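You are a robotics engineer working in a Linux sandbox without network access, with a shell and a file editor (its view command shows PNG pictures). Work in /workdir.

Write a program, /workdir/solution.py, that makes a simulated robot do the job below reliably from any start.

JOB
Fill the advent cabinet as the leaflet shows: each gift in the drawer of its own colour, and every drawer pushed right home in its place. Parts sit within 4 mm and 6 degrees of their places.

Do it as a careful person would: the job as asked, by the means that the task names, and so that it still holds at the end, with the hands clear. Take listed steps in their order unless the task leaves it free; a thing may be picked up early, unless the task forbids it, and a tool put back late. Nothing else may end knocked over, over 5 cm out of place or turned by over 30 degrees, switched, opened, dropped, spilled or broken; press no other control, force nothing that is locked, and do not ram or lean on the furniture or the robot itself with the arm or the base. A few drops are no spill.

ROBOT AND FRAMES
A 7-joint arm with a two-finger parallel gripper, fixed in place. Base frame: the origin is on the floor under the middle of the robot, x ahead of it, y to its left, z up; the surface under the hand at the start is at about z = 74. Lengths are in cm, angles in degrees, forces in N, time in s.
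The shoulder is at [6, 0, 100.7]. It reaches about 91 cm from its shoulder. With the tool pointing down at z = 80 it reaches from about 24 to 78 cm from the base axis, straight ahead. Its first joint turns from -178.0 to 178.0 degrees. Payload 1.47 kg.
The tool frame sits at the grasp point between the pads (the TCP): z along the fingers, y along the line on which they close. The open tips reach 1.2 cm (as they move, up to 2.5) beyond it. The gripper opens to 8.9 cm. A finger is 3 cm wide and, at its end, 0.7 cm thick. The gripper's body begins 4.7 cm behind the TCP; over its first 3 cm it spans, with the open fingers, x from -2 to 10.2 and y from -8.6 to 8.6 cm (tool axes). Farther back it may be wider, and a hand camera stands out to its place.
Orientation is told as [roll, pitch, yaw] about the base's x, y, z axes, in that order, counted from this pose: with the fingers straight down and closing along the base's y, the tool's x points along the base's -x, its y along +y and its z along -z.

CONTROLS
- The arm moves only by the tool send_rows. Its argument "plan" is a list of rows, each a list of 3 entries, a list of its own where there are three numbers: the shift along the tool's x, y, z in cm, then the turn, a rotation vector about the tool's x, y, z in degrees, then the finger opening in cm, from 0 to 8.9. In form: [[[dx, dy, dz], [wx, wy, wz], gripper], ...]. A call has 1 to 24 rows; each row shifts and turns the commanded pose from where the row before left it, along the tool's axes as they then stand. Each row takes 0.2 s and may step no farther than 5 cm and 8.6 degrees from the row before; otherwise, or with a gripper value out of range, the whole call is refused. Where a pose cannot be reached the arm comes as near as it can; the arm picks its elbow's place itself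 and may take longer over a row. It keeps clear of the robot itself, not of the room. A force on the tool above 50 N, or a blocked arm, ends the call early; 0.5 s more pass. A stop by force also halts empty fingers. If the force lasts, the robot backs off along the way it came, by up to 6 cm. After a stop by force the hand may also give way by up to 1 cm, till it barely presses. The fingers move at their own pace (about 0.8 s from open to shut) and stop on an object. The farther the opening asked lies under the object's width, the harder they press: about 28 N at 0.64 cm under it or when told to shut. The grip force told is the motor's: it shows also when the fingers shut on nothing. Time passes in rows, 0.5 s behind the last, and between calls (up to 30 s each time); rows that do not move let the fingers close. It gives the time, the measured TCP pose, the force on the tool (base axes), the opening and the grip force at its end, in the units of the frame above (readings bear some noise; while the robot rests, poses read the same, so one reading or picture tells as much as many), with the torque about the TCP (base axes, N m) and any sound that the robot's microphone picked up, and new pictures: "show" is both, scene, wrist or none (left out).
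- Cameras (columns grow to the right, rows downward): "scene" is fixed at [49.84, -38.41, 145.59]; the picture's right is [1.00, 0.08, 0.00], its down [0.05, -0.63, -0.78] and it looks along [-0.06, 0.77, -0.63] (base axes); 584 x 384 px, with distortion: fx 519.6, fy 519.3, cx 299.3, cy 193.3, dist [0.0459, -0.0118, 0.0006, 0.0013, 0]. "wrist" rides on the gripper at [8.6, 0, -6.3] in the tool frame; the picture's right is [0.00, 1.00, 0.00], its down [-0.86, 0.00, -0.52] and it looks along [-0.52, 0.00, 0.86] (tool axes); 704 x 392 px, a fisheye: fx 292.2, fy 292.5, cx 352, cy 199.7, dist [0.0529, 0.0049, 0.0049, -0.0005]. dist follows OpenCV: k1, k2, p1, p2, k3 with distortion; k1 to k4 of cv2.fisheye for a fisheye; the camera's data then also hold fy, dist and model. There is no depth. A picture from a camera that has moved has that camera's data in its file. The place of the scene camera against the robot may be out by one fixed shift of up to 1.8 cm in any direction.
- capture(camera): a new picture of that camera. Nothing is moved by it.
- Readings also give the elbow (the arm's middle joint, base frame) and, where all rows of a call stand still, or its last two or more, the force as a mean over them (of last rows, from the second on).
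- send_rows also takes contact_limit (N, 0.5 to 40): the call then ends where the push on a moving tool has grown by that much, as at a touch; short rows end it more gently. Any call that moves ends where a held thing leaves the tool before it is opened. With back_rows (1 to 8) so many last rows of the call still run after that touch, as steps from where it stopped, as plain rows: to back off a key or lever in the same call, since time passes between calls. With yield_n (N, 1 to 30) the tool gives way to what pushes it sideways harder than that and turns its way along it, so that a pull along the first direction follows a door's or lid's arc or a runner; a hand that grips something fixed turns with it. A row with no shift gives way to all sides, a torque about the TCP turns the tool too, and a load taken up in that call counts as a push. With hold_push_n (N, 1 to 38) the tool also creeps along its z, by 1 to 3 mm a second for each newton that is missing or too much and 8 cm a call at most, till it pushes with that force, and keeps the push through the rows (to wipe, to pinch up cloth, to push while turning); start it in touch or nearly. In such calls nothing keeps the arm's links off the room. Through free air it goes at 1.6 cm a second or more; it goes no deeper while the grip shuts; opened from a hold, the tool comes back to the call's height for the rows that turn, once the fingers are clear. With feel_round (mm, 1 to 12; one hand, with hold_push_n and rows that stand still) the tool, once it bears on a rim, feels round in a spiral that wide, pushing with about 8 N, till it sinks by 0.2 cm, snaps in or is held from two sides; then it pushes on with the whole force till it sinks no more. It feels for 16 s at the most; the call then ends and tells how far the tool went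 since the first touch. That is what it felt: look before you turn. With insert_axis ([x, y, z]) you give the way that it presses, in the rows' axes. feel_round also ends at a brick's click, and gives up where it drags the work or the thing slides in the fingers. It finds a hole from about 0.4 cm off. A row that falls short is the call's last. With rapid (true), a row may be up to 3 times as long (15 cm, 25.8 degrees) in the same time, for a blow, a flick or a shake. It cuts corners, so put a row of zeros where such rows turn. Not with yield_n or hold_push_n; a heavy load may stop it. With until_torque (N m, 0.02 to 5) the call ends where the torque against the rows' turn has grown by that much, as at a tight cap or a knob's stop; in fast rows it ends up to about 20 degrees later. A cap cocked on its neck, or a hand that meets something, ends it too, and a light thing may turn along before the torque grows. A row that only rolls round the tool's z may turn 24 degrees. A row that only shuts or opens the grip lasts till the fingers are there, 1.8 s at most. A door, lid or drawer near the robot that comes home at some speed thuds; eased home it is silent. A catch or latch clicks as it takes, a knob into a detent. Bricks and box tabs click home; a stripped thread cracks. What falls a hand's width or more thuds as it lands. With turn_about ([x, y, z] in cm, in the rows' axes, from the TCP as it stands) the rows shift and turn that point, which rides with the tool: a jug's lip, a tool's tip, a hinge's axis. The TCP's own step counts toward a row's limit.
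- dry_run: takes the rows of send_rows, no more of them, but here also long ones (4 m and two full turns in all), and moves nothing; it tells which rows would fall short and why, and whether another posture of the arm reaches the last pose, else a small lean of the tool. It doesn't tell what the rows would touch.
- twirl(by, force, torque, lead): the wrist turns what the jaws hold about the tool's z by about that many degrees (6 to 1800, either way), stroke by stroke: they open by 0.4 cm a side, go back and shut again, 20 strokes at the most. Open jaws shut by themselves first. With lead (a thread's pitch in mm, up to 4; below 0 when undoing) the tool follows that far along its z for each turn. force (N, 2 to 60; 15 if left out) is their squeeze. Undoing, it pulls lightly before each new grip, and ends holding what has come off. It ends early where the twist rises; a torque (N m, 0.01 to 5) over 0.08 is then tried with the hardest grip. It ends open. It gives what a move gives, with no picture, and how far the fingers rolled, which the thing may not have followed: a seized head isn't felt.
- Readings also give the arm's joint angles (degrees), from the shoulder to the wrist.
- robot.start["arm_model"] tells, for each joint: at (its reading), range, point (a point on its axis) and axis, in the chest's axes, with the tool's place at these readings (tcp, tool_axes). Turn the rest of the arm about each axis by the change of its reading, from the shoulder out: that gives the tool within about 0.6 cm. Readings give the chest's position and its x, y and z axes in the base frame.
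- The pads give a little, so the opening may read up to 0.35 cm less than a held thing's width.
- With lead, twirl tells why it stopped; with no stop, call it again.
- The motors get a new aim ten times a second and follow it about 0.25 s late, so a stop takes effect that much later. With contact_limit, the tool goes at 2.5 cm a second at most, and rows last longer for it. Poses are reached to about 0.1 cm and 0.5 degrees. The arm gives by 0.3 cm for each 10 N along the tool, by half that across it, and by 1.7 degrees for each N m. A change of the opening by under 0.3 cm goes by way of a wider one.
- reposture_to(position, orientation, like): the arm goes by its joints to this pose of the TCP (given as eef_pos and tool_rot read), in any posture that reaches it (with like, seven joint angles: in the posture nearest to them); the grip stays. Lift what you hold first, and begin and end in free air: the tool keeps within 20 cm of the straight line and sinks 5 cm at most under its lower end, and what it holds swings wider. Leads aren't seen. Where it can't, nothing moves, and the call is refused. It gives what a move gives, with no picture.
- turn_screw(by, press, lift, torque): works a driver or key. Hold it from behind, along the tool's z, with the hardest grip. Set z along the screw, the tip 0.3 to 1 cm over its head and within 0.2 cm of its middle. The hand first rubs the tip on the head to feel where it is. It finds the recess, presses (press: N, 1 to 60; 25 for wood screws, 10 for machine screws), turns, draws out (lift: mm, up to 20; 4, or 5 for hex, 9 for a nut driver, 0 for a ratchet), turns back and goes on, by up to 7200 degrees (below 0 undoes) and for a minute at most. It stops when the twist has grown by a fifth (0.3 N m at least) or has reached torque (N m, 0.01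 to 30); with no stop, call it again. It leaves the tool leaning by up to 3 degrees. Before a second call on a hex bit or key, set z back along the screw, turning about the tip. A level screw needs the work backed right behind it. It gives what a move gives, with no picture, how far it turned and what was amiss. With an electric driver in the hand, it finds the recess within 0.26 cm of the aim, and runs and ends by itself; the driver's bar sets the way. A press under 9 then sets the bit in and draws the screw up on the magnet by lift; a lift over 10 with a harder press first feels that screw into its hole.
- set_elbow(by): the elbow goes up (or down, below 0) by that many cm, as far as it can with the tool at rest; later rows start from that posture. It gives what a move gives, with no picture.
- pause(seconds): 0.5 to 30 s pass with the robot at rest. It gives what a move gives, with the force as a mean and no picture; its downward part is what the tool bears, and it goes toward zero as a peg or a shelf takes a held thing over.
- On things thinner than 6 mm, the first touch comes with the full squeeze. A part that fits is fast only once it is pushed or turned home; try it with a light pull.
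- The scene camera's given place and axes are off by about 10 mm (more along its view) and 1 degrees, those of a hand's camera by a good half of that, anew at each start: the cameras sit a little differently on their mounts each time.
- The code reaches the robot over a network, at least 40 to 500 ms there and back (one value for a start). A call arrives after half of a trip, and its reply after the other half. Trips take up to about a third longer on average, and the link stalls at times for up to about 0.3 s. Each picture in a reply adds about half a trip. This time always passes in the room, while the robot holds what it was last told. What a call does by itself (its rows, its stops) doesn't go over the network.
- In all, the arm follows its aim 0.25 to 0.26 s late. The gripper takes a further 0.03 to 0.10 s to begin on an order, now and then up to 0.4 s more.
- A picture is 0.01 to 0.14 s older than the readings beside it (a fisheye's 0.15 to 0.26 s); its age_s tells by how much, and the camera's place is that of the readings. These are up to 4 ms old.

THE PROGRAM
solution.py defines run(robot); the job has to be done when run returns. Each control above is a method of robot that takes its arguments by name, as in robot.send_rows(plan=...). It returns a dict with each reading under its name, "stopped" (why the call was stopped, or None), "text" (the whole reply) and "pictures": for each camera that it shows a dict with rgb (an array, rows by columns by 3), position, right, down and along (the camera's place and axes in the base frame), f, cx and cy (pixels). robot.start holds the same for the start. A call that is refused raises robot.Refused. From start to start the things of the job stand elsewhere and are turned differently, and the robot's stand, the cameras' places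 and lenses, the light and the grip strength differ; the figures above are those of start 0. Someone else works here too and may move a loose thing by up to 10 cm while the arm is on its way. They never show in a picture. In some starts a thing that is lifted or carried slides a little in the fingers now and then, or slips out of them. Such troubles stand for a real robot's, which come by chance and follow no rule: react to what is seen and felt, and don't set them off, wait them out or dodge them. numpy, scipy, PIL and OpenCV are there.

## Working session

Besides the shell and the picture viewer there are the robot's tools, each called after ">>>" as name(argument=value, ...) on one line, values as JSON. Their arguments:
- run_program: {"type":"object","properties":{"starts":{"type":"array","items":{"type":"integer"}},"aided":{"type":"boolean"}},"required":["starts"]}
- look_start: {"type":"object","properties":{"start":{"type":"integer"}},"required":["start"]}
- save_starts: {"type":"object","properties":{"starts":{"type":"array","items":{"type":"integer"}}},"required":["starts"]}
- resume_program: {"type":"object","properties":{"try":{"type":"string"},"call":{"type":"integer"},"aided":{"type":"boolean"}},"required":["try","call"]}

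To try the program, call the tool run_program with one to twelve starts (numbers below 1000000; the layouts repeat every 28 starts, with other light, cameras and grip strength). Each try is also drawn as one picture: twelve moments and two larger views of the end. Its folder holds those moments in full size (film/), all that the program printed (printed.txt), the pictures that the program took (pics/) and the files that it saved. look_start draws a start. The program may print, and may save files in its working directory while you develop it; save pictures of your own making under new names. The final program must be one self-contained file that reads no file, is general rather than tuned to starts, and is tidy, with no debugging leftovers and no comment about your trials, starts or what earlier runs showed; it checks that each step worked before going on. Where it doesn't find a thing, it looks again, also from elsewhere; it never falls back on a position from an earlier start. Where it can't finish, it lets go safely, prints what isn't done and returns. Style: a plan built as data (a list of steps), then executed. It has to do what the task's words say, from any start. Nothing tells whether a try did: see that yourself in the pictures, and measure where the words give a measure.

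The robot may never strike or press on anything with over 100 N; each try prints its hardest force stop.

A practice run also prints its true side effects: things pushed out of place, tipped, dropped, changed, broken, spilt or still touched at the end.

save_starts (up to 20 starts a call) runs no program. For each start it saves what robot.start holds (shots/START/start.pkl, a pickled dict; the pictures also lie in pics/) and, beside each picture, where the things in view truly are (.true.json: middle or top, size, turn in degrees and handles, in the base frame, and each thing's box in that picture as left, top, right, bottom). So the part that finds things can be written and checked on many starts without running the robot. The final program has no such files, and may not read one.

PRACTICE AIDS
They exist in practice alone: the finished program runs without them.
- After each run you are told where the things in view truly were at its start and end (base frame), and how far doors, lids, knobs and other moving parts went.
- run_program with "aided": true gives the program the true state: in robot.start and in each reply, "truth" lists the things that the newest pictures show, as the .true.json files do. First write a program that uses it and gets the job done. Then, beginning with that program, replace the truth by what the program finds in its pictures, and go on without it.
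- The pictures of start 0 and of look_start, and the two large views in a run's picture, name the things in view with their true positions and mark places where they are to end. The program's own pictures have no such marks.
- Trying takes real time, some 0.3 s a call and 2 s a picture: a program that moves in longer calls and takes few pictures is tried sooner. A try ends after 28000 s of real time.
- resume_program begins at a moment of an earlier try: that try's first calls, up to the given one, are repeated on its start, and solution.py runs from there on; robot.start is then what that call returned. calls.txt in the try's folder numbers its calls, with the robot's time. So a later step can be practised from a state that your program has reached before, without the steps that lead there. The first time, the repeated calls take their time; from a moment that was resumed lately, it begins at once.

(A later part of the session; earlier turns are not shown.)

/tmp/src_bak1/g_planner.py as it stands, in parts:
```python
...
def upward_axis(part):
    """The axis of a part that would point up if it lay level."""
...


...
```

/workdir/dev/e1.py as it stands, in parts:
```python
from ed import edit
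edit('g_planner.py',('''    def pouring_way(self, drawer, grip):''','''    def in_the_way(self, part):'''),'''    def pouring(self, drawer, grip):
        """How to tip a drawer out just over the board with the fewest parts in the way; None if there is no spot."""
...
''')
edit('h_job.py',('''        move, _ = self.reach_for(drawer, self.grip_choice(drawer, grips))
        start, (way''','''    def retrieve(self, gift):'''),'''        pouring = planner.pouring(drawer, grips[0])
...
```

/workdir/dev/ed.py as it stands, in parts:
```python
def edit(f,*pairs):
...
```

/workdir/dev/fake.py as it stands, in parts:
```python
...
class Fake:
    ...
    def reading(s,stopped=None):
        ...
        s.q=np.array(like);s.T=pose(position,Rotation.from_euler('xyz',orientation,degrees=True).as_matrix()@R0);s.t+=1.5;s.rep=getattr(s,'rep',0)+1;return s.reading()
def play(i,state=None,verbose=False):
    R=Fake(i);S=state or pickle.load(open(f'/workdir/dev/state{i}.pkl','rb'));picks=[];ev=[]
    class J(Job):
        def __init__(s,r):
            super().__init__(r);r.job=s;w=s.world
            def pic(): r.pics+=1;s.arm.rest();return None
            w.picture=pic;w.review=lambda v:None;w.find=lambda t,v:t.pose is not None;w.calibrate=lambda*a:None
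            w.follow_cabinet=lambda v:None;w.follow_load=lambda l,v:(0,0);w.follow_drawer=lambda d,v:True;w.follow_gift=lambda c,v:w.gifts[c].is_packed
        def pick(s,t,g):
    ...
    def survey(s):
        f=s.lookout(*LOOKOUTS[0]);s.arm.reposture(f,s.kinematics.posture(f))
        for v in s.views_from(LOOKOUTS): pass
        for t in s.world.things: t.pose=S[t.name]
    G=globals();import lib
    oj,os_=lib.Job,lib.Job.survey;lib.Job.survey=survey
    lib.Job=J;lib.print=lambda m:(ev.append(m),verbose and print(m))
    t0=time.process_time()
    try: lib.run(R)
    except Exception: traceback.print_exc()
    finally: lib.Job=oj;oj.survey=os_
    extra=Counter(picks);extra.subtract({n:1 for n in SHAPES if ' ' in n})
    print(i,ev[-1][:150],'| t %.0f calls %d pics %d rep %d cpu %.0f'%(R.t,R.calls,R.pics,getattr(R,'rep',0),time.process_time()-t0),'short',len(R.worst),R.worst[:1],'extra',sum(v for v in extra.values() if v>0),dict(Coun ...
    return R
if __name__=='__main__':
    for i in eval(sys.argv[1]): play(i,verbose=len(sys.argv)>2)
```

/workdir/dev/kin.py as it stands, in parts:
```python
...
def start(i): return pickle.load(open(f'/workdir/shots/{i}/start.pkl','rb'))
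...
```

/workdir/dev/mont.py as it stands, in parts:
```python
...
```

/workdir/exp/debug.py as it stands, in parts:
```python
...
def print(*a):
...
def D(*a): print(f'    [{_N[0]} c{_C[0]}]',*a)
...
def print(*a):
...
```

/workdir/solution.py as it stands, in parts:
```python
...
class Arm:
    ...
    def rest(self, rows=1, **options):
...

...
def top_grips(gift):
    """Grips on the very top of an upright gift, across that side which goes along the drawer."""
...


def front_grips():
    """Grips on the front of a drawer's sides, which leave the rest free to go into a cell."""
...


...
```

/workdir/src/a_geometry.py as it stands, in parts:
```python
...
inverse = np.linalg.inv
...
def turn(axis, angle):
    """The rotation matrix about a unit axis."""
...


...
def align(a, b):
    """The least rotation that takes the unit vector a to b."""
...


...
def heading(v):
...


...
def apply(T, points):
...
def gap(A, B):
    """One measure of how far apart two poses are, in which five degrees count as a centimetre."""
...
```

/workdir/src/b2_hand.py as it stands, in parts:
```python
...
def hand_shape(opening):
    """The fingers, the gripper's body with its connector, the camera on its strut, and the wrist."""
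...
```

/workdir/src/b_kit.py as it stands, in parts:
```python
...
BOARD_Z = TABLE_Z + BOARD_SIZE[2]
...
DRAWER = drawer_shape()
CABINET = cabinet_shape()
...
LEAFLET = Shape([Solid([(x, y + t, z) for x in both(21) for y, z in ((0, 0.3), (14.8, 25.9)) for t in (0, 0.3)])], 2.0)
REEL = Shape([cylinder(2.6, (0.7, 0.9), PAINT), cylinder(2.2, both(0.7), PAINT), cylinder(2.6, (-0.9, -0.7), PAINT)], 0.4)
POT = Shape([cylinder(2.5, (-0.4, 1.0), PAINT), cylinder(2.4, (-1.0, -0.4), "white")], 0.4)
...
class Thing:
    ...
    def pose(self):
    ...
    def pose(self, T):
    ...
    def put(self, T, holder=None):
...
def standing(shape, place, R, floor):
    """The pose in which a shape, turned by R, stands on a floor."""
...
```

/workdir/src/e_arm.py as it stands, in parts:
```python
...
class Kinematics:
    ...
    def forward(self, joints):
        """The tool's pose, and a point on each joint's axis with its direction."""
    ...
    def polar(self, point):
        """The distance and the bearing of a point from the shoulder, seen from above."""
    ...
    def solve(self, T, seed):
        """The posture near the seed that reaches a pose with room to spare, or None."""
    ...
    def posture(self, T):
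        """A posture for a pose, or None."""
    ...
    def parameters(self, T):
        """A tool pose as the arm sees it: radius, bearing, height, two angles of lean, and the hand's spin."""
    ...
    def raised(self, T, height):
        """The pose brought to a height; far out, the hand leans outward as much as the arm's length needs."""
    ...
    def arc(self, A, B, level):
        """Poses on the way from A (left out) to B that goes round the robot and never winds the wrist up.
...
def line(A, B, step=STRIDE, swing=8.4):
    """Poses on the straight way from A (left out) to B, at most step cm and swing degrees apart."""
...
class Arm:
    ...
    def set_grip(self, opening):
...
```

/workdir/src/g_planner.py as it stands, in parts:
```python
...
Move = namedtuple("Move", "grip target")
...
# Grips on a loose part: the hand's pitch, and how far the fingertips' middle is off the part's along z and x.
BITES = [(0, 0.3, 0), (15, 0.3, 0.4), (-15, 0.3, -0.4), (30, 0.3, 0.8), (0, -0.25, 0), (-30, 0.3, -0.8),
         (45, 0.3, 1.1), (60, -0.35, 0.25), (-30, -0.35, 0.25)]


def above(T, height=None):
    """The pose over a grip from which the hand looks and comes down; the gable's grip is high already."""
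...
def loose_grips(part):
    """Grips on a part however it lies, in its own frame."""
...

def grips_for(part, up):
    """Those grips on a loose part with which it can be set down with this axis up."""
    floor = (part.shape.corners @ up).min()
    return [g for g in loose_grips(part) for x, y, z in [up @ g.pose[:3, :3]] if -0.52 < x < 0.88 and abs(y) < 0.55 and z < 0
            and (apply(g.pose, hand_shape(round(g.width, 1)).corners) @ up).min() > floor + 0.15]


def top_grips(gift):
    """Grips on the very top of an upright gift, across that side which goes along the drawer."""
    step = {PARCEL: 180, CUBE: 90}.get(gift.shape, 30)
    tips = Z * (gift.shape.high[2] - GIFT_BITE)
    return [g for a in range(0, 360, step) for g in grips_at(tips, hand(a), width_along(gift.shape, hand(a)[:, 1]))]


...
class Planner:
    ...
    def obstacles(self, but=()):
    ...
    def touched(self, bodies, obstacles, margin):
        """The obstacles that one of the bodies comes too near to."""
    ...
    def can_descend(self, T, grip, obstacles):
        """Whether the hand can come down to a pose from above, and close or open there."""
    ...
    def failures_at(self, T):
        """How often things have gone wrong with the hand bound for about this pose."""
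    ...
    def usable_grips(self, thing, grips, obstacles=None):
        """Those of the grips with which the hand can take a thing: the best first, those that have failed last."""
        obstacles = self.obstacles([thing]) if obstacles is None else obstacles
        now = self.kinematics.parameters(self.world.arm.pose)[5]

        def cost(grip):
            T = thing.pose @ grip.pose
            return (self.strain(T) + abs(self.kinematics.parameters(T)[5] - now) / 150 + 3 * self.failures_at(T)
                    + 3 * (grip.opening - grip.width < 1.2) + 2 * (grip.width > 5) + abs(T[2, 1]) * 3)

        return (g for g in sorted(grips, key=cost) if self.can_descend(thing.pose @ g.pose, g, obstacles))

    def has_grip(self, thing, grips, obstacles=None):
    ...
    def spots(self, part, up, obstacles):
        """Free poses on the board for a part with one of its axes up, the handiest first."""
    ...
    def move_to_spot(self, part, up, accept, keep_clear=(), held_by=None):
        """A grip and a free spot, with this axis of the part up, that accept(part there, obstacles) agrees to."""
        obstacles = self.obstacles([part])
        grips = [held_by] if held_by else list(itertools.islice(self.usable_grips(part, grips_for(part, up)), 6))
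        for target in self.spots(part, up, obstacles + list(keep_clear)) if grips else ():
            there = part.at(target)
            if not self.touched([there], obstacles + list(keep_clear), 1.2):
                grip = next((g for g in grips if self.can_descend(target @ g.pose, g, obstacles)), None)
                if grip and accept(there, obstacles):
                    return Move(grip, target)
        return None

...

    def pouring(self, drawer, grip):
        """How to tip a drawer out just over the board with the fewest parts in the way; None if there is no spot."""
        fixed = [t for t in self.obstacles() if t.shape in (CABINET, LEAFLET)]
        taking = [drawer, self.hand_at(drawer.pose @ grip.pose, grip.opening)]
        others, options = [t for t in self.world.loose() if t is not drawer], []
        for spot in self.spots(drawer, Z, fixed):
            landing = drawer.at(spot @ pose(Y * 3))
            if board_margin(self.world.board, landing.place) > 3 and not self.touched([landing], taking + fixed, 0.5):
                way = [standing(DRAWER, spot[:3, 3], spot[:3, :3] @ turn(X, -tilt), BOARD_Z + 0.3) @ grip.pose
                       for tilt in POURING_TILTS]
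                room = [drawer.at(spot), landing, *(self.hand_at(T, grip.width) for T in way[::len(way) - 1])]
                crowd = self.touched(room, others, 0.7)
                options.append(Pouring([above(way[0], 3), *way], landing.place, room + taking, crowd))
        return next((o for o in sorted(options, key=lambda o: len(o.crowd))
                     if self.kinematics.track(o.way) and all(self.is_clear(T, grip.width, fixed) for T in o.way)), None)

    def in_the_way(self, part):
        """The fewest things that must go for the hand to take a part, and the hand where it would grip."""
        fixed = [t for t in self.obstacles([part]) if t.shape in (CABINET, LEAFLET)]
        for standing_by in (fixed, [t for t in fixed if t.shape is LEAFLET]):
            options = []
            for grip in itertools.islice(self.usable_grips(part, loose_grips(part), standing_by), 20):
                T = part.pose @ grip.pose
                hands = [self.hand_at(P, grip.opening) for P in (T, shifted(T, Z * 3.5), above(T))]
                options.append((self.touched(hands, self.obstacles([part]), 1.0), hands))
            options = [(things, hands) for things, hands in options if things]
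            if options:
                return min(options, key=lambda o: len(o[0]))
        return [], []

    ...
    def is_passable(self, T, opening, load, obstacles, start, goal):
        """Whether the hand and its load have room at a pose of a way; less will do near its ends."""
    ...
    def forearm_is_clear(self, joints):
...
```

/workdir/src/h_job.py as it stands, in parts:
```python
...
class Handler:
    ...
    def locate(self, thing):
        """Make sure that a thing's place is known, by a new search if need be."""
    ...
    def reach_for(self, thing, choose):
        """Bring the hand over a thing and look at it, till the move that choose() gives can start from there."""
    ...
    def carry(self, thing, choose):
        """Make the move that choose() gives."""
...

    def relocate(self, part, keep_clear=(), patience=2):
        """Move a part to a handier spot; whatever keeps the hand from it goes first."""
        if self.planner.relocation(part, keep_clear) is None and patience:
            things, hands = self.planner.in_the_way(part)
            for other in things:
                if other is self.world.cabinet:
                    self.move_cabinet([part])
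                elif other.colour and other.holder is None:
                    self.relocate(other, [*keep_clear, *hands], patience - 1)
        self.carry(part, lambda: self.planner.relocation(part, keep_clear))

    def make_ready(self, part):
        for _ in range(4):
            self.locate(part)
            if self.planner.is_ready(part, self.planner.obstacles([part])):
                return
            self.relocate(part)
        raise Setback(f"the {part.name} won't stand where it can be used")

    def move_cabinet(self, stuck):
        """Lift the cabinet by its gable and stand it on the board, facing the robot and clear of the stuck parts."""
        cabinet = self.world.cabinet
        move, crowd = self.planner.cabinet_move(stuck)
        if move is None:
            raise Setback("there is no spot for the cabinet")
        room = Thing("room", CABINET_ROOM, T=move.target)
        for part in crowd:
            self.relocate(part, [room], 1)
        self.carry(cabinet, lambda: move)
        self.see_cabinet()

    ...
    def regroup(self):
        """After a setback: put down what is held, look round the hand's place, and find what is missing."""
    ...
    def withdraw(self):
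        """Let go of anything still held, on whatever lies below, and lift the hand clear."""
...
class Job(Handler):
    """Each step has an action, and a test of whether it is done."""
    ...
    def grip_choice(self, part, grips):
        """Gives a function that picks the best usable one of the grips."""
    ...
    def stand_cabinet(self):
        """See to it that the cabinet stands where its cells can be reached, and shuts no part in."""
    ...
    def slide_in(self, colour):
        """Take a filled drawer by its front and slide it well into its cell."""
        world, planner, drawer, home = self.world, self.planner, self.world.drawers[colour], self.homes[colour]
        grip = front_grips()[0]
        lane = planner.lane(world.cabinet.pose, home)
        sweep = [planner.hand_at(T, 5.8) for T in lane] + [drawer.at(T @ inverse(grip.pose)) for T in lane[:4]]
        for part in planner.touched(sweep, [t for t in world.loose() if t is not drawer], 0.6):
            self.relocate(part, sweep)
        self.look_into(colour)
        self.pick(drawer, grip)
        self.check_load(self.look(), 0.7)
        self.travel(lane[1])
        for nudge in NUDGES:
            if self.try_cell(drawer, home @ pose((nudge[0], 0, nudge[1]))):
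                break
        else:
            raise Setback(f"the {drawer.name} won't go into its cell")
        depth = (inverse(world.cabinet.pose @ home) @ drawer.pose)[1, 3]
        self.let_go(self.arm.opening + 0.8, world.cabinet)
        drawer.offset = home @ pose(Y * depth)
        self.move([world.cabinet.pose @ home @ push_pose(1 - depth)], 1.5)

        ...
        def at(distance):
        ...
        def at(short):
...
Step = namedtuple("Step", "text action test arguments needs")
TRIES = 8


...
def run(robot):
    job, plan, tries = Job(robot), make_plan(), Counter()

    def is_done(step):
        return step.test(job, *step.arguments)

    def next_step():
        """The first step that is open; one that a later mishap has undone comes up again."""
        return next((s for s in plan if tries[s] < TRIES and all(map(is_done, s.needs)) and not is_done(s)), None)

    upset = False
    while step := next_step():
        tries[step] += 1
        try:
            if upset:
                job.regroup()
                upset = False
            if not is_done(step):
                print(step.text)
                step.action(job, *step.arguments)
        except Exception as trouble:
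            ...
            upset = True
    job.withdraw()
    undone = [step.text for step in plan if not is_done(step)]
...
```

View /tmp/v.png

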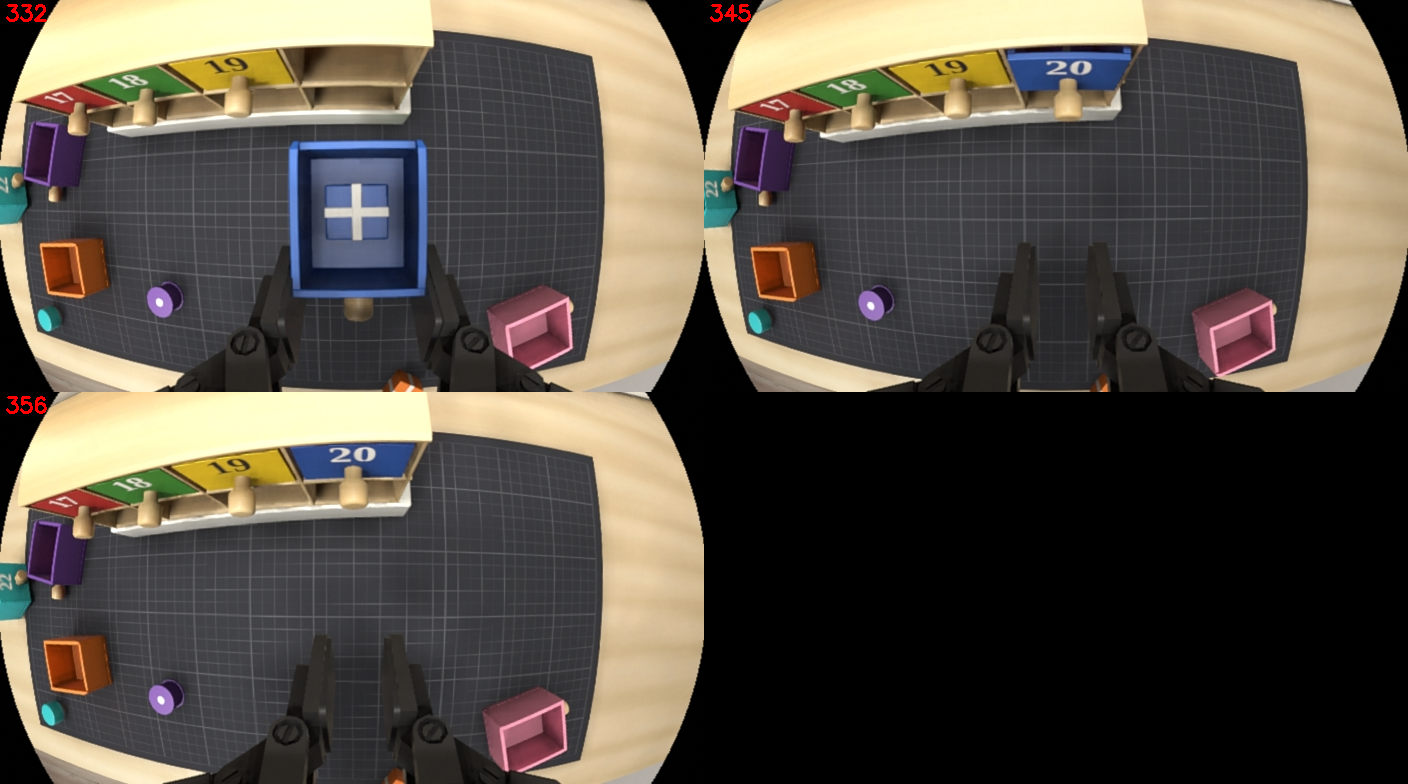

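```bash
cd /workdir/dev; python - <<'E'
s=open('fake.py').read()
s=s.replace("def play(i,state=None,verbose=False):","def play(i,state=None,verbose=False,task=None):")
s=s.replace("    try: lib.run(R)\n","    try:\n        if task: return task(J(R),picks,R)\n        lib.run(R)\n")
open('fake.py','w').write(s)
E
cat > x1.py <<'E'
from fake import *
import lib
def task_for(i,cases):
    def task(j,picks,R):
        w=j.world;j.survey()
        try: j.stand_cabinet()
        except Setback as e: print('cab',e)
        snap={t:t.pose.copy() for t in w.things};T0,q0=R.T.copy(),R.q.copy()
        rng=np.random.default_rng(i);out=[]
        for n in range(cases):
            for t,T in snap.items(): t.put(T.copy())
            j.load=None;j.planner.failures.clear();R.T,R.q=T0.copy(),q0.copy();j.arm.set_grip(8.9)
            c=['red','green','yellow','blue'][(n+i)%4];part=w.drawers[c] if n%5==4 else w.gifts[c]
            up=[-Z,Y,-Z,-Y][rng.integers(4)] if part.shape is not DRAWER else [-Z,X,-Y,-X][rng.integers(4)]
            for _ in range(200):
                p=apply(w.board.pose,(rng.uniform(-26,26),rng.uniform(-12,12),0))
                part.put(standing(part.shape,p,turn(Z,rng.uniform(0,360))@align(up,Z),BOARD_Z))
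                if 30<j.kinematics.polar(p)[0]<70 and not j.planner.touched([part],j.planner.obstacles([part]),0.3): break
            del picks[:];t0=time.process_time();res='FAIL';errs=[]
            for k in range(3):
                try:
                    if k: j.regroup()
                    j.make_ready(part);res='ok%d'%k;break
                except Setback as e: errs.append(str(e)[-22:])
            out.append('%s%s:%s/%d/%d/%.0fs%s'%(c[0],'D' if part.shape is DRAWER else '',res,picks.count(part.name),len(picks),time.process_time()-t0,(' up%s %s %s'%(up.astype(int),np.round(j.kinematics.polar(p)),errs[:1])) if res!='ok0' else ''))
        print(i,' '.join(out),flush=True)
    return task
if __name__=='__main__':
    for i in eval(sys.argv[1]): play(i,task=task_for(i,int(sys.argv[2])))
E
export OMP_NUM_THREADS=1; (timeout 500 python -u x1.py '[21,0,2]' 5 > a.txt 2>&1 &); timeout 500 python -u x1.py '[5,7,9]' 5 > b.txt 2>&1; sleep 20; cat a.txt b.txt | cut -c1-600
```

```text
5 g:FAIL/12/12/35s up[ 0  0 -1] [59. 67.] ['d where it can be used'] y:ok0/2/2/42s b:FAIL/12/12/100s up[ 0  0 -1] [51. 51.] ['d where it can be used'] r:ok0/2/2/9s gD:ok0/1/1/1s
7 b:ok0/2/2/3s r:ok0/3/3/24s g:FAIL/12/12/184s up[ 0  0 -1] [50. 77.] ['d where it can be used'] y:ok0/2/2/11s bD:FAIL/12/12/19s up[ 0  0 -1] [41. 38.] ['d where it can be used']
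```

```bash
cd /workdir/dev; pgrep -af x1.py; cat a.txt b.txt | cut -c1-600; md5sum ../solution.py; diff -rq ../src /tmp/src_bak6
```

```text
5 g:FAIL/12/12/35s up[ 0  0 -1] [59. 67.] ['d where it can be used'] y:ok0/2/2/42s b:FAIL/12/12/100s up[ 0  0 -1] [51. 51.] ['d where it can be used'] r:ok0/2/2/9s gD:ok0/1/1/1s
7 b:ok0/2/2/3s r:ok0/3/3/24s g:FAIL/12/12/184s up[ 0  0 -1] [50. 77.] ['d where it can be used'] y:ok0/2/2/11s bD:FAIL/12/12/19s up[ 0  0 -1] [41. 38.] ['d where it can be used']
7ae7de8c060bef4f896594df6adcc2bf  ../solution.py
```

```bash
cd /workdir/dev; cat ed.py; grep -n "def upward_axis" -A28 ../src/d_search.py; grep -n "def levelled" -A10 ../src/*.py; grep -n "def is_level" -A6 ../src/*.py
```

```text
def edit(f,*pairs):
    p='/workdir/src/'+f if '/' not in f else f
    s=open(p).read()
    for a,b in zip(pairs[::2],pairs[1::2]):
        if isinstance(a,tuple):
            assert s.count(a[0])==1,(f,a[0],s.count(a[0]))
            i=s.index(a[0]);j=s.index(a[1],i+1) if a[1] else len(s);s=s[:i]+b+s[j:]
        else:
            assert s.count(a)==1,(f,a,s.count(a));s=s.replace(a,b)
    open(p,'w').write(s)
95:def upward_axis(part):
96-    """The axis of a part that would point up if it lay level."""
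97-    up = part.pose[2, :3]
98-    if part.shape in (REEL, POT) and abs(up[2]) < 0.7:
99-        return unit(up * (1, 1, 0))
100-    return np.eye(3)[np.abs(up).argmax()] * np.sign(up[np.abs(up).argmax()])
101-
102-
103-def levelled(part):
104-    """A part's axes as they would be if it lay level."""
105-    return align(part.pose[:3, :3] @ upward_axis(part), Z) @ part.pose[:3, :3]
106-
107-
108-def lean_on(board, part):
109-    """Stand a part on the table where it is, tipped outward just enough to clear the board's edge."""
110-    margin = board_margin(board, part.place)
111-    inward = unit(np.array([board_margin(board, part.place + 0.1 * axis) - margin for axis in (X, Y, Z)]))
112-    R = levelled(part)
113-    # Seen along the edge, corners are complex numbers; a line through the edge must pass under all of them.
114-    corners = part.shape.corners @ R.T @ (inward + 1j * Z) * np.exp(1j * np.radians(np.arange(42)))[:, None]
115-    corners += margin - 1j * (corners.imag.min(1, keepdims=True) + BOARD_SIZE[2])
116-    gaps = np.multiply.outer(np.exp(-1j * np.radians(np.arange(0, 91, 2))), corners).imag.min(2).max(0)
117-    angle = np.flatnonzero(gaps < -0.03).max(initial=-1) + 1
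118-    part.pose = standing(part.shape, part.place, turn(np.cross(inward, Z), angle) @ R, TABLE_Z)
119-
120-
121-Guess = namedtuple("Guess", "part leans doubt")
122-
123-
../src/d_search.py:103:def levelled(part):
../src/d_search.py-104-    """A part's axes as they would be if it lay level."""
../src/d_search.py-105-    return align(part.pose[:3, :3] @ upward_axis(part), Z) @ part.pose[:3, :3]
../src/d_search.py-106-
../src/d_search.py-107-
../src/d_search.py-108-def lean_on(board, part):
../src/d_search.py-109-    """Stand a part on the table where it is, tipped outward just enough to clear the board's edge."""
../src/d_search.py-110-    margin = board_margin(board, part.place)
../src/d_search.py-111-    inward = unit(np.array([board_margin(board, part.place + 0.1 * axis) - margin for axis in (X, Y, Z)]))
../src/d_search.py-112-    R = levelled(part)
../src/d_search.py-113-    # Seen along the edge, corners are complex numbers; a line through the edge must pass under all of them.
../src/d_search.py:169:def is_level(part):
../src/d_search.py-170-    """Whether a part lies flat on one of its faces or, if it is round, on its side."""
../src/d_search.py-171-    up = np.abs(part.pose[2, :3])
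../src/d_search.py-172-    return up.max() > 0.9998 or part.shape in (REEL, POT) and up[2] < 0.02
../src/d_search.py-173-
../src/d_search.py-174-
../src/d_search.py-175-def orient_drawer(drawer, views, others, known):
```

```bash
cd /workdir/dev; python - <<'E'
from ed import edit
edit('g_planner.py',
"""BITES = [(0, 0.3, 0), (15, 0.3, 0.4), (-15, 0.3, -0.4), (30, 0.3, 0.8), (0, -0.25, 0), (-30, 0.3, -0.8),
         (45, 0.3, 1.1), (60, -0.35, 0.25), (-30, -0.35, 0.25)]
""","""BITES = [(0, 0.3, 0), (15, 0.3, 0.4), (-15, 0.3, -0.4), (30, 0.3, 0.8), (0, -0.25, 0), (-30, 0.3, -0.8),
         (45, 0.3, 1.1), (45, 0, 0.5), (-30, -0.12, 0.1), (60, -0.35, 0.25)]
""",
("def grips_for(part, up):","def top_grips"),
'''def release_pose(part, spot, grip):
    """Where a part is let go to end on a spot: tilted by up to 15 degrees, if that spares the hand a steep lean."""
    T = spot @ grip.pose
    pitch = heading((-T[2, 2], T[2, 0]))
    R = turn(T[:3, 1], np.clip(np.clip(pitch, -30, 45) - pitch, -15, 15)) @ spot[:3, :3]
    return standing(part.shape, spot[:3, 3], R, BOARD_Z)


def grips_for(part, up):
    """Those grips on a loose part with which it can be set down with this axis up."""
    def will_do(grip):
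        x, y, z = up @ grip.pose[:3, :3]
        if z > 0 or abs(y) > 0.55 or not -0.73 < x < 0.88:
            return False
        T = release_pose(part, pose(R=align(up, Z)), grip) @ grip.pose
        return apply(T, hand_shape(round(grip.width, 1)).corners)[:, 2].min() > BOARD_Z + 0.15

    return list(filter(will_do, loose_grips(part)))


''',
("        for target in self.spots(part, up, obstacles + list(keep_clear)) if grips else ():","    def pouring(self"),
'''        for spot in self.spots(part, up, obstacles + list(keep_clear)) if grips else ():
            there = part.at(spot)
            if not self.touched([there], obstacles + list(keep_clear), 1.2):
                moves = (Move(grip, release_pose(part, spot, grip)) for grip in grips)
                move = next((m for m in moves if self.can_descend(m.target @ m.grip.pose, m.grip, obstacles)), None)
                if move and accept(there, obstacles):
                    return move
        return None

    def relocation(self, part, keep_clear=()):
        """A move that makes a part ready, or brings it nearer to that. A toppled one is turned a quarter at a time."""
        axis = upward_axis(part)
        sides = [turn(Z, a) @ Y for a in range(0, 360, 30 if part.shape in (REEL, POT) else 90)]

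        def can_be_turned(*ups):
            grips = [grip for up in ups for grip in grips_for(part, up)]
            return lambda there, obstacles: self.has_grip(there, grips, obstacles)

        if axis[2] > 0:
            aims = [(Z, self.is_ready), (Z, anywhere)]
        elif axis[2] < 0:
            aims = [(side, can_be_turned(Z)) for side in sides] + [(axis, can_be_turned(*sides))]
        else:
            aims = [(Z, self.is_ready), (Z, anywhere), (axis, can_be_turned(Z))]
        aims.append((part.pose[2, :3], anywhere))
        return next(filter(None, (self.move_to_spot(part, *aim, keep_clear) for aim in aims)), None)

''')
E
sed -n '/def loose_grips/,/return grips$/p' ../src/g_planner.py
```

```text
def loose_grips(part):
    """Grips on a part however it lies, in its own frame."""
    up = part.pose[2, :3]
    axes = [X, Y, Z]
    if part.shape in (REEL, POT):
        first = heading(up) + 90
        axes = [turn(Z, first + a) @ X for a in range(0, 180, 30)] + [Z]
    grips = []
    for y in [sign * axis for axis in axes for sign in (1, -1) if abs(axis @ up) < 0.55]:
        z = unit(y * (y @ up) - up)
        for pitch, deep, aside in BITES:
            R = np.array([np.cross(y, z), y, z]).T @ turn(Y, pitch)
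            over_knob = part.shape is DRAWER and y[1] != 0
            tips = Z * 0.4 if over_knob else R @ (aside, 0, deep)
            grips += grips_at(tips, R, width_along(part.shape, y))
    return grips
```

```bash
cd /workdir/dev; python - <<'E'
from ed import edit
edit('g_planner.py',
'''            grips = [grip for up in ups for grip in grips_for(part, up)]
            return lambda there, obstacles: self.has_grip(there, grips, obstacles)
''','''            return lambda there, obstacles: any(self.has_grip(there, grips_for(there, up), obstacles) for up in ups)
''')
edit('h_job.py',"""    def make_ready(self, part):
        for _ in range(4):""","""    def make_ready(self, part):
        for _ in range(6):""")
E
export OMP_NUM_THREADS=1; timeout 450 python -u x1.py '[21,0,2]' 5 > a.txt 2>&1 & timeout 450 python -u x1.py '[5,7,9]' 5 > b.txt 2>&1; wait; cat a.txt b.txt | cut -c1-600
```

```text
      noway [ 43.  78.  94.   9. -44.  12.] -> [ 57.  60.  85.  34.  30. 132.] load None post [  48.46   62.16    0.01   45.57   26.42  109.01 -143.16] touch [] ['carry', 'reach_for', 'reach_for']
21 g:ok0/1/1/1s y:ok0/2/2/4s b:ok0/1/1/1s r:FAIL/0/0/5s up[ 0  0 -1] [54. 64.] ['there is no free way'] gD:ok0/2/2/3s
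0 r:ok0/2/2/3s g:ok0/2/5/9s y:ok0/2/2/3s b:ok0/1/1/1s rD:ok0/1/1/1s
      nogrip green gift [50. 52.] z 76.1 tilt 90 margin 14.6 leaf [-27.05 -23.01   2.1 ] cab [ 4.86 -4.4   1.2 ] [68, 68, 10, 0]
2 y:ok0/1/1/1s b:ok0/2/2/3s r:ok0/1/1/1s g:FAIL/0/0/17s up[ 0 -1  0] [50. 52.] [' be gripped as it lies'] yD:ok0/2/2/2s
5 g:ok0/2/2/2s y:ok0/2/2/3s b:ok0/2/2/2s r:ok0/2/2/4s gD:ok0/1/1/1s
7 b:ok0/2/2/4s r:ok0/2/2/4s g:ok0/2/2/4s y:ok0/1/1/1s bD:ok0/3/3/6s
9 g:ok0/2/2/3s y:ok0/2/2/3s b:ok0/3/3/3s r:ok0/2/2/4s gD:ok0/2/2/2s
```

```bash
cd /workdir/dev; python - <<'E'
s=open('x1.py').read()
s=s.replace("            del picks[:];","            if ONLY is not None:\n                if n==ONLY[0]: return ONLY[1](j,part)\n                continue\n            del picks[:];")
s=s.replace("import lib\n","import lib\nONLY=None\n")
open('x1.py','w').write(s)
E
cat > x2.py <<'E'
import x1
from x1 import *
def a(j,part):
    P=j.planner;K=j.kinematics;m=P.relocation(part);T=part.pose@m.grip.pose;G=above(T)
    print('a',K.parameters(T).round(),P.forearm_is_clear(K.posture(G)),P.forearm_is_clear(K.posture(T)),apply(inverse(j.world.cabinet.pose),K.forward(K.posture(T))[1][[3,5]]),apply(inverse(j.world.leaflet.pose),K.forward(K.posture(T))[1][[3,5]]))
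def b(j,part):
    P=j.planner;things,hands=P.in_the_way(part);print('b',[t.name for t in things])
    for t in things: print(t.name,apply(inverse(j.world.cabinet.pose),t.place),t.tilt,P.relocation(t,hands) is not None,[x.name for x in P.in_the_way(t)[0]])
x1.ONLY=(3,a);play(21,task=task_for(21,5))
x1.ONLY=(3,b);play(2,task=task_for(2,5))
E
OMP_NUM_THREADS=1 timeout 300 python -u x2.py
```

```text
a [ 55.  62.  78.  35.  29. 130.] True True [[  8.7  -29.49  36.23]
 [ 29.79  -3.76  25.  ]] [[-39.36 -48.31  37.13]
 [-20.14 -21.16  25.9 ]]
b ['purple gift']
purple gift [ 2.37 -3.92  0.9 ] 0.0 False ['green gift', 'yellow gift']
```

```bash
cd /workdir/dev; cat > x3.py <<'E'
import x1
from x1 import *
def a(j,part):
    P=j.planner;K=j.kinematics;m=P.relocation(part);T=part.pose@m.grip.pose;goal=above(T);start=j.arm.pose;ob=P.obstacles()
    lowest=max(start[2,3],goal[2,3])
    for height in lowest + np.r_[0:8:1.5, 9:max(10, 112 - lowest):3]:
        A,B=(K.raised(T,height) for T in (start,goal))
        legs=[line(start,A),K.arc(A,B,False),line(B,goal)];way=[T for leg in legs for T in leg if gap(T,start)>.8]
        ps=all(P.is_passable(T,4,None,ob,start,goal) for T in way)
        q=K.posture(way[0]);n=0
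        for T in way[1:]:
            q2=K.solve(T,q)
            if q2 is None: break
            q=q2;n+=1
        print(round(height),ps,n+1,len(way),q.round(),K.parameters(T).round(),K.posture(T))
x1.ONLY=(3,a);play(21,task=task_for(21,5))
E
OMP_NUM_THREADS=1 timeout 300 python -u x3.py
```

```text
94 True 23 27 [  49.   52.    0.   48.   27.  113. -136.] [ 57.  60.  94.  34.  30. 132.] None
95 True 24 29 [  49.   52.    0.   45.   27.  115. -134.] [ 57.  60.  95.  34.  30. 132.] None
97 True 25 30 [  48.   53.    0.   42.   28.  118. -133.] [ 57.  60.  97.  34.  30. 132.] None
98 True 25 31 [  48.   55.    0.   37.   28.  121. -131.] [ 57.  60.  98.  34.  30. 132.] None
100 True 25 32 [  49.   46.    0.   48.   27.  115. -129.] [ 56.  61. 100.  33.  27. 127.] None
101 True 26 33 [  48.   48.    0.   43.   28.  117. -134.] [ 57.  60. 101.  33.  26. 133.] None
103 True 27 34 [  48.   50.    0.   37.   29.  121. -132.] [ 57.  60. 103.  33.  26. 133.] None
106 True 28 36 [  48.   44.    0.   41.   29.  118. -134.] [ 57.  60. 106.  33.  21. 135.] None
109 True 28 37 [  48.   39.    0.   44.   30.  115. -136.] [ 57.  60. 109.  32.  17. 136.] None
112 True 29 39 [  47.   36.    0.   45.   30.  114. -137.] [ 57.  60. 112.  32.  12. 138.] None
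```

```bash
cd /workdir/dev; python - <<'E'
from ed import edit
edit('g_planner.py',
'''        """Those of the grips with which the hand can take a thing: the best first, those that have failed last."""''',
'''        """Those of the grips with which the hand can take a thing, the best first; none that has failed twice."""''',
'''        return (g for g in sorted(grips, key=cost) if self.can_descend(thing.pose @ g.pose, g, obstacles))
''','''        return (g for g in sorted(grips, key=cost) for T in [thing.pose @ g.pose]
                if self.failures_at(T) < 2 and self.can_descend(T, g, obstacles))
''',
'''    def in_the_way(self, part):
        """The fewest things that must go for the hand to take a part, and the hand where it would grip."""
        fixed = [t for t in self.obstacles([part]) if t.shape in (CABINET, LEAFLET)]
''','''    def in_the_way(self, part, stuck):
        """The fewest things, none of them stuck, that must go for the hand to take a part; and the hand's room."""
        fixed = [t for t in self.obstacles([part]) if t.shape in (CABINET, LEAFLET) or t in stuck]
''',
"for standing_by in (fixed, [t for t in fixed if t.shape is LEAFLET]):","for standing_by in (fixed, [t for t in fixed if t.shape is not CABINET]):",
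'''                options.append((self.touched(hands, self.obstacles([part]), 1.0), hands))
''','''                options.append((self.touched(hands, self.obstacles([part, *stuck]), 1.0), hands))
''')
edit('h_job.py',
("    def relocate(self, part, keep_clear=(), patience=2):","        self.carry(part, lambda: self.planner.relocation"),
'''    def relocate(self, part, keep_clear=(), waiting=()):
        """Move a part to a handier spot; whatever keeps the hand from it goes first, but not what waits for it."""
        if len(waiting) < 3 and self.planner.relocation(part, keep_clear) is None:
            things, hands = self.planner.in_the_way(part, waiting)
            for other in things:
                if other is self.world.cabinet:
                    self.move_cabinet([*waiting, part])
                elif other.colour and other.holder is None:
                    self.relocate(other, [*keep_clear, *hands], [*waiting, part])
''',
"self.relocate(part, [room], 1)","self.relocate(part, [room], [cabinet])")
E
grep -n "relocate(" ../src/h_job.py; sed -n '/def in_the_way/,/return \[\], \[\]/p' ../src/g_planner.py
```

```text
287:    def relocate(self, part, keep_clear=(), waiting=()):
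295:                    self.relocate(other, [*keep_clear, *hands], [*waiting, part])
303:            self.relocate(part)
314:            self.relocate(part, [room], [cabinet])
457:            self.relocate(part, pouring.room)
525:                self.relocate(drawer)
544:            self.relocate(part, sweep)
    def in_the_way(self, part, stuck):
        """The fewest things, none of them stuck, that must go for the hand to take a part; and the hand's room."""
        fixed = [t for t in self.obstacles([part]) if t.shape in (CABINET, LEAFLET) or t in stuck]
        for standing_by in (fixed, [t for t in fixed if t.shape is not CABINET]):
            options = []
            for grip in itertools.islice(self.usable_grips(part, loose_grips(part), standing_by), 20):
                T = part.pose @ grip.pose
                hands = [self.hand_at(P, grip.opening) for P in (T, shifted(T, Z * 3.5), above(T))]
                options.append((self.touched(hands, self.obstacles([part, *stuck]), 1.0), hands))
            options = [(things, hands) for things, hands in options if things]
            if options:
                return min(options, key=lambda o: len(o[0]))
        return [], []
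```

```bash
cd /workdir/dev; python - <<'E'
from ed import edit
edit('h_job.py',"if len(waiting) < 3 and self.planner","if self.planner","self.relocate(part, [room], [cabinet])","self.relocate(part, [room], stuck)")
E
export OMP_NUM_THREADS=1; timeout 560 python -u x1.py '[21,2,1,3,4,6,8,10,11,12,13,14]' 10 > a.txt 2>&1 & timeout 560 python -u x1.py '[15,16,17,18,19,20,22,23,24,25,26,27]' 10 > b.txt 2>&1; wait; cat a.txt b.txt | sed -E 's/ [rgyb]D?:ok0\/[1-3]\/[1-3]\/[0-9]s/ ./g' | cut -c1-500
```

```text
      noway [ 43.  78.  94.   9. -44.  12.] -> [ 57.  60.  85.  34.  30. 132.] load None post [  48.46   62.16    0.01   45.57   26.42  109.01 -143.16] touch [] ['carry', 'reach_for', 'reach_for']
21 . . . r:ok2/2/2/6s up[ 0  0 -1] [54. 64.] ['there is no free way'] . . b:ok2/2/2/4s up[0 1 0] [37. 87.] ['there is no free way'] . . .
2 . . . g:ok0/1/3/10s . . . . . .
1 . . b:ok0/2/4/6s . . . . . . .
3 . . . . . . . . . .
      noway [  46.   55.  103.  -25.    4. -100.] -> [ 57.  37.  86.  19.  23. -39.] load None post [30.27 50.02  0.03 60.94 15.51 94.87 30.01] touch [] ['carry', 'reach_for', 'reach_for']
4 . . . . . . . . . gD:ok1/2/2/4s up[ 0  0 -1] [56. 38.] ['there is no free way']
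6 . . . . . . r:ok0/2/4/9s . . .
      nogrip red drawer [52. 40.] z 77.3 tilt 90 margin 14.0 leaf [-39.45 -17.34   3.3 ] cab [-8.77 -5.52  2.4 ] [52, 52, 3, 0]
8 . . . . rD:ok1/2/5/18s up[-1  0  0] [52. 40.] [' be gripped as it lies'] g:ok0/2/5/7s . . . .
10 . . . . . . . . . .
      nogrip purple drawer [51. 66.] z 76.7 tilt 0 margin 7.5 leaf [-38.75 -28.63   2.7 ] cab [-14.34 -14.05   1.8 ] [76, 76, 68, 66]
11 . . g:ok0/3/4/7s . . . g:ok1/2/5/15s up[0 1 0] [63. 64.] [' be gripped as it lies'] . . .
12 . . . . . . . . . .
13 . . . . . . . r:ok0/2/4/10s . .
14 . . . . . . . . . .
15 . . . . . . . . . .
16 . . . b:ok0/2/4/8s . . y:ok0/2/4/10s . . .
17 . . . . . . . . . .
18 . . . . . . . . . .
19 . . . y:ok0/2/3/10s . . . . . .
20 . . . b:ok0/2/4/8s . . . . . .
22 . . . . . . . g:ok0/3/4/6s . .
      nogrip purple drawer [78. 71.] z 76.7 tilt 0 margin 5.3 leaf [-49.42 -29.15   2.7 ] cab [-41.37   8.2    1.8 ] [4, 4, 4, 4]
23 . r:FAIL/0/1/32s up[ 0  0 -1] [64. 51.] [' be gripped as it lies'] . . . . g:ok0/2/4/6s . . rD:FAIL/0/0/7s up[ 0  0 -1] [70. 75.] [' be gripped as it lies']
24 . . . . . . . . . .
25 . . b:ok0/2/4/8s . . . . . . .
26 . . . . . . . g:ok0/2/4/6s . .
      noway [  46.   55.  103.  -25.    4. -100.] -> [  55.   68.   85.  -30.   33. -138.] load None post [ 78.59  60.87  -0.01  47.06 -23.37 110.8  147.74] touch [] ['carry', 'reach_for', 'reach_for']
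```

```bash
cd /workdir/dev; cat > x4.py <<'E'
import x1
from x1 import *
def b(j,part):
    P=j.planner;K=j.kinematics
    def show(part,keep,waiting,d=0):
        m=P.relocation(part,keep);print('  '*d,part.name,np.round(K.polar(part.place)),'cab',apply(inverse(j.world.cabinet.pose),part.place),'leaf',apply(inverse(j.world.leaflet.pose),part.place),'move',m is not None,'grips',len(list(P.usable_grips(part,loose_grips(part)))),[K.parameters(part.pose@g.pose).round()[3:] for g in P.usable_grips(part,loose_grips(part))][:4],len(grips_for(part,upward_axis(part))))
        if m is None and d<3:
            things,hands=P.in_the_way(part,waiting);print('  '*d,'->',[t.name for t in things])
            for t in things:
                if t.colour: show(t,[*keep,*hands],[*waiting,part],d+1)
    show(part,[],[])
for n in (1,9):
    x1.ONLY=(n,b);play(23,task=task_for(23,10))
E
OMP_NUM_THREADS=1 timeout 300 python -u x4.py
```

```text
 red gift [64. 51.] cab [-13.59   2.12   0.9 ] leaf [-21.05 -27.26   1.8 ] move False grips 0 [] 240
 -> ['cabinet']
 red drawer [70. 75.] cab [-41.5   -1.15   1.8 ] leaf [-46.94 -38.18   2.7 ] move False grips 0 [] 80
 -> ['teal drawer']
   teal drawer [76. 79.] cab [-48.61   1.13   1.8 ] leaf [-54.4  -37.97   2.7 ] move False grips 0 [] 80
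   -> []
```

```bash
cd /workdir/dev; python - <<'E'
from ed import edit
edit('h_job.py',
"TRIES = 8\n","TRIES = (7, 12)   # how often a step is tried before the others go first, and in all\n",
("    def next_step():","    job.withdraw()"),
'''    def open_steps():
        """Each time the first step that is open; one that a later mishap has undone comes up again."""
        for allowed in TRIES:
            job.planner.failures.clear()
            while due := [s for s in plan if tries[s] < allowed and all(map(is_done, s.needs)) and not is_done(s)]:
                yield due[0]

    upset = False
    for step in open_steps():
        tries[step] += 1
        try:
            if upset:
                job.regroup()
                upset = False
            if not is_done(step):
                print(step.text)
                step.action(job, *step.arguments)
        except Exception as trouble:
            # A setback, a refused call or anything unforeseen: the hand is freed and the table looked over again.
            print(f"  {trouble}")
            upset = True
''',
'''        grip = front_grips()[0]
        lane = planner.lane''','''        grip, self.checked = front_grips()[0], False
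        lane = planner.lane''')
E
cat > ../exp/flip2.py <<'E'

def run(robot):
    j=Job(robot);w=j.world;P=j.planner;j.survey()
    try: j.stand_cabinet()
    except Setback as e: print('  setback',e);j.regroup()
    names=[('gifts','red'),('gifts','green'),('gifts','yellow'),('gifts','blue'),('drawers','teal')]
    def tr(part):
        for t in j.arm.reading.get('truth') or []:
            n=t['name']
            if n.split()[0]==part.colour and ('drawer' in n)==(part.shape is DRAWER): return {k:v for k,v in t.items() if k not in('box','name','size','handles')}
    for kind,c in names:
        g=getattr(w,kind)[c]
        def choose():
            a=upward_axis(g)
            if a[2]>0:
                ups=[turn(Z,k)@Y for k in range(0,360,30 if g.shape in (REEL,POT) else 90)]
                return next(filter(None,(P.move_to_spot(g,u,lambda t,o:P.has_grip(t,grips_for(t,-Z),o)) for u in ups)),None)
            return P.move_to_spot(g,-Z,anywhere)
        for k in range(3):
            try:
                j.locate(g)
                if upward_axis(g)[2]<0: break
                j.carry(g,choose)
            except Setback as e: print('  setback',c,e);j.regroup()
        D('FLIPPED',g.name,None if g.pose is None else round(g.tilt))
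    j.withdraw()
    j=Job(robot);j.arm.rest();w=j.world;j.survey()
    for kind,c in names:
        g=getattr(w,kind)[c];t0=None if g.pose is None else round(g.tilt);errs=[]
        for k in range(5):
            try:
                if k: j.regroup()
                j.make_ready(g)
                j.reach_for(g,j.grip_choice(g,front_grips()[:1] if g.shape is DRAWER else top_grips(g)))
                if g.tilt<1: break
            except Setback as e: print('  setback',c,e);errs.append(str(e)[-30:])
        D('RIGHTED',g.name,t0,g.pose is not None and round(g.tilt),errs,tr(g));builtins.print(g.name,t0,g.pose is not None and round(g.tilt),errs)
    j.withdraw()
E
cd ..; cat dev/build.py; python dev/build.py exp/debug.py exp/flip2.py; python dev/unused.py; tail -3 solution.py
```

```text
import glob,sys
s=''.join(open(f).read() for f in sorted(glob.glob('/workdir/src/*.py'),key=lambda f:f.replace('_','!')))
for f in sys.argv[1:]: s+='\n'+open(f).read()
open('/workdir/solution.py','w').write(s.rstrip('\n')+'\n')
arg _pic v
arg _note r
arg _dump r
name _J
2317 145 def _state(w): return {t.name:(None if t.pose is None else t.pose.copy(),getattr(t.holder,'name','ar
2321 180 _LOG.append(dict(tag='>'.join(fr[-3:]),pic=p,tool=w.arm.pose,opening=r['opening'],truth=r.get('truth
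2331 354 if reading['stopped'] or odd: D('t%.0f'%reading['t'],(reading['stopped'] or '').replace('the force o
2332 251 with open('calls.pkl','ab') as f: pickle.dump({'by':[f.name for f in traceback.extract_stack()[:-2] 
2345 137 d=inverse(b)@w.cabinet.pose;D('cab',d[:2,3],'%.2f'%heading(d[:3,0]),'sup %.2f'%edge_support(w.cabine
2350 138 _wrap(World,'follow_drawer',lambda w,r,d,v:D('home',d.name,r,'%.2f'%(d.offset[1,3]-cell(0,0)[1,3]),'
2351 139 _wrap(Handler,'pick',lambda h,r,t,g:D('picked',t.name,'op',h.arm.opening,'of %.2f'%g.width,h.kinemat
2353 162 _wrap(Job,'try_cell',lambda h,r,d,home:D('cell',r,np.array(h.arm.reading['wrist_force'])@h.world.cab
2357 220 _wrap(Handler,'survey',lambda h,r:D('cam',h.world.camera.mount[:3,3],rotvec(h.world.camera.mount[:3,
2361 148 if e is not None and not isinstance(e,Setback): _print('  unforeseen',traceback.format_exc()[-1500:]
2376 162 if n.split()[0]==part.colour and ('drawer' in n)==(part.shape is DRAWER): return {k:v for k,v in t.i
2403 146 D('RIGHTED',g.name,t0,g.pose is not None and round(g.tilt),errs,tr(g));builtins.print(g.name,t0,g.po
2405
            except Setback as e: print('  setback',c,e);errs.append(str(e)[-30:])
        D('RIGHTED',g.name,t0,g.pose is not None and round(g.tilt),errs,tr(g));builtins.print(g.name,t0,g.pose is not None and round(g.tilt),errs)
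    j.withdraw()
```

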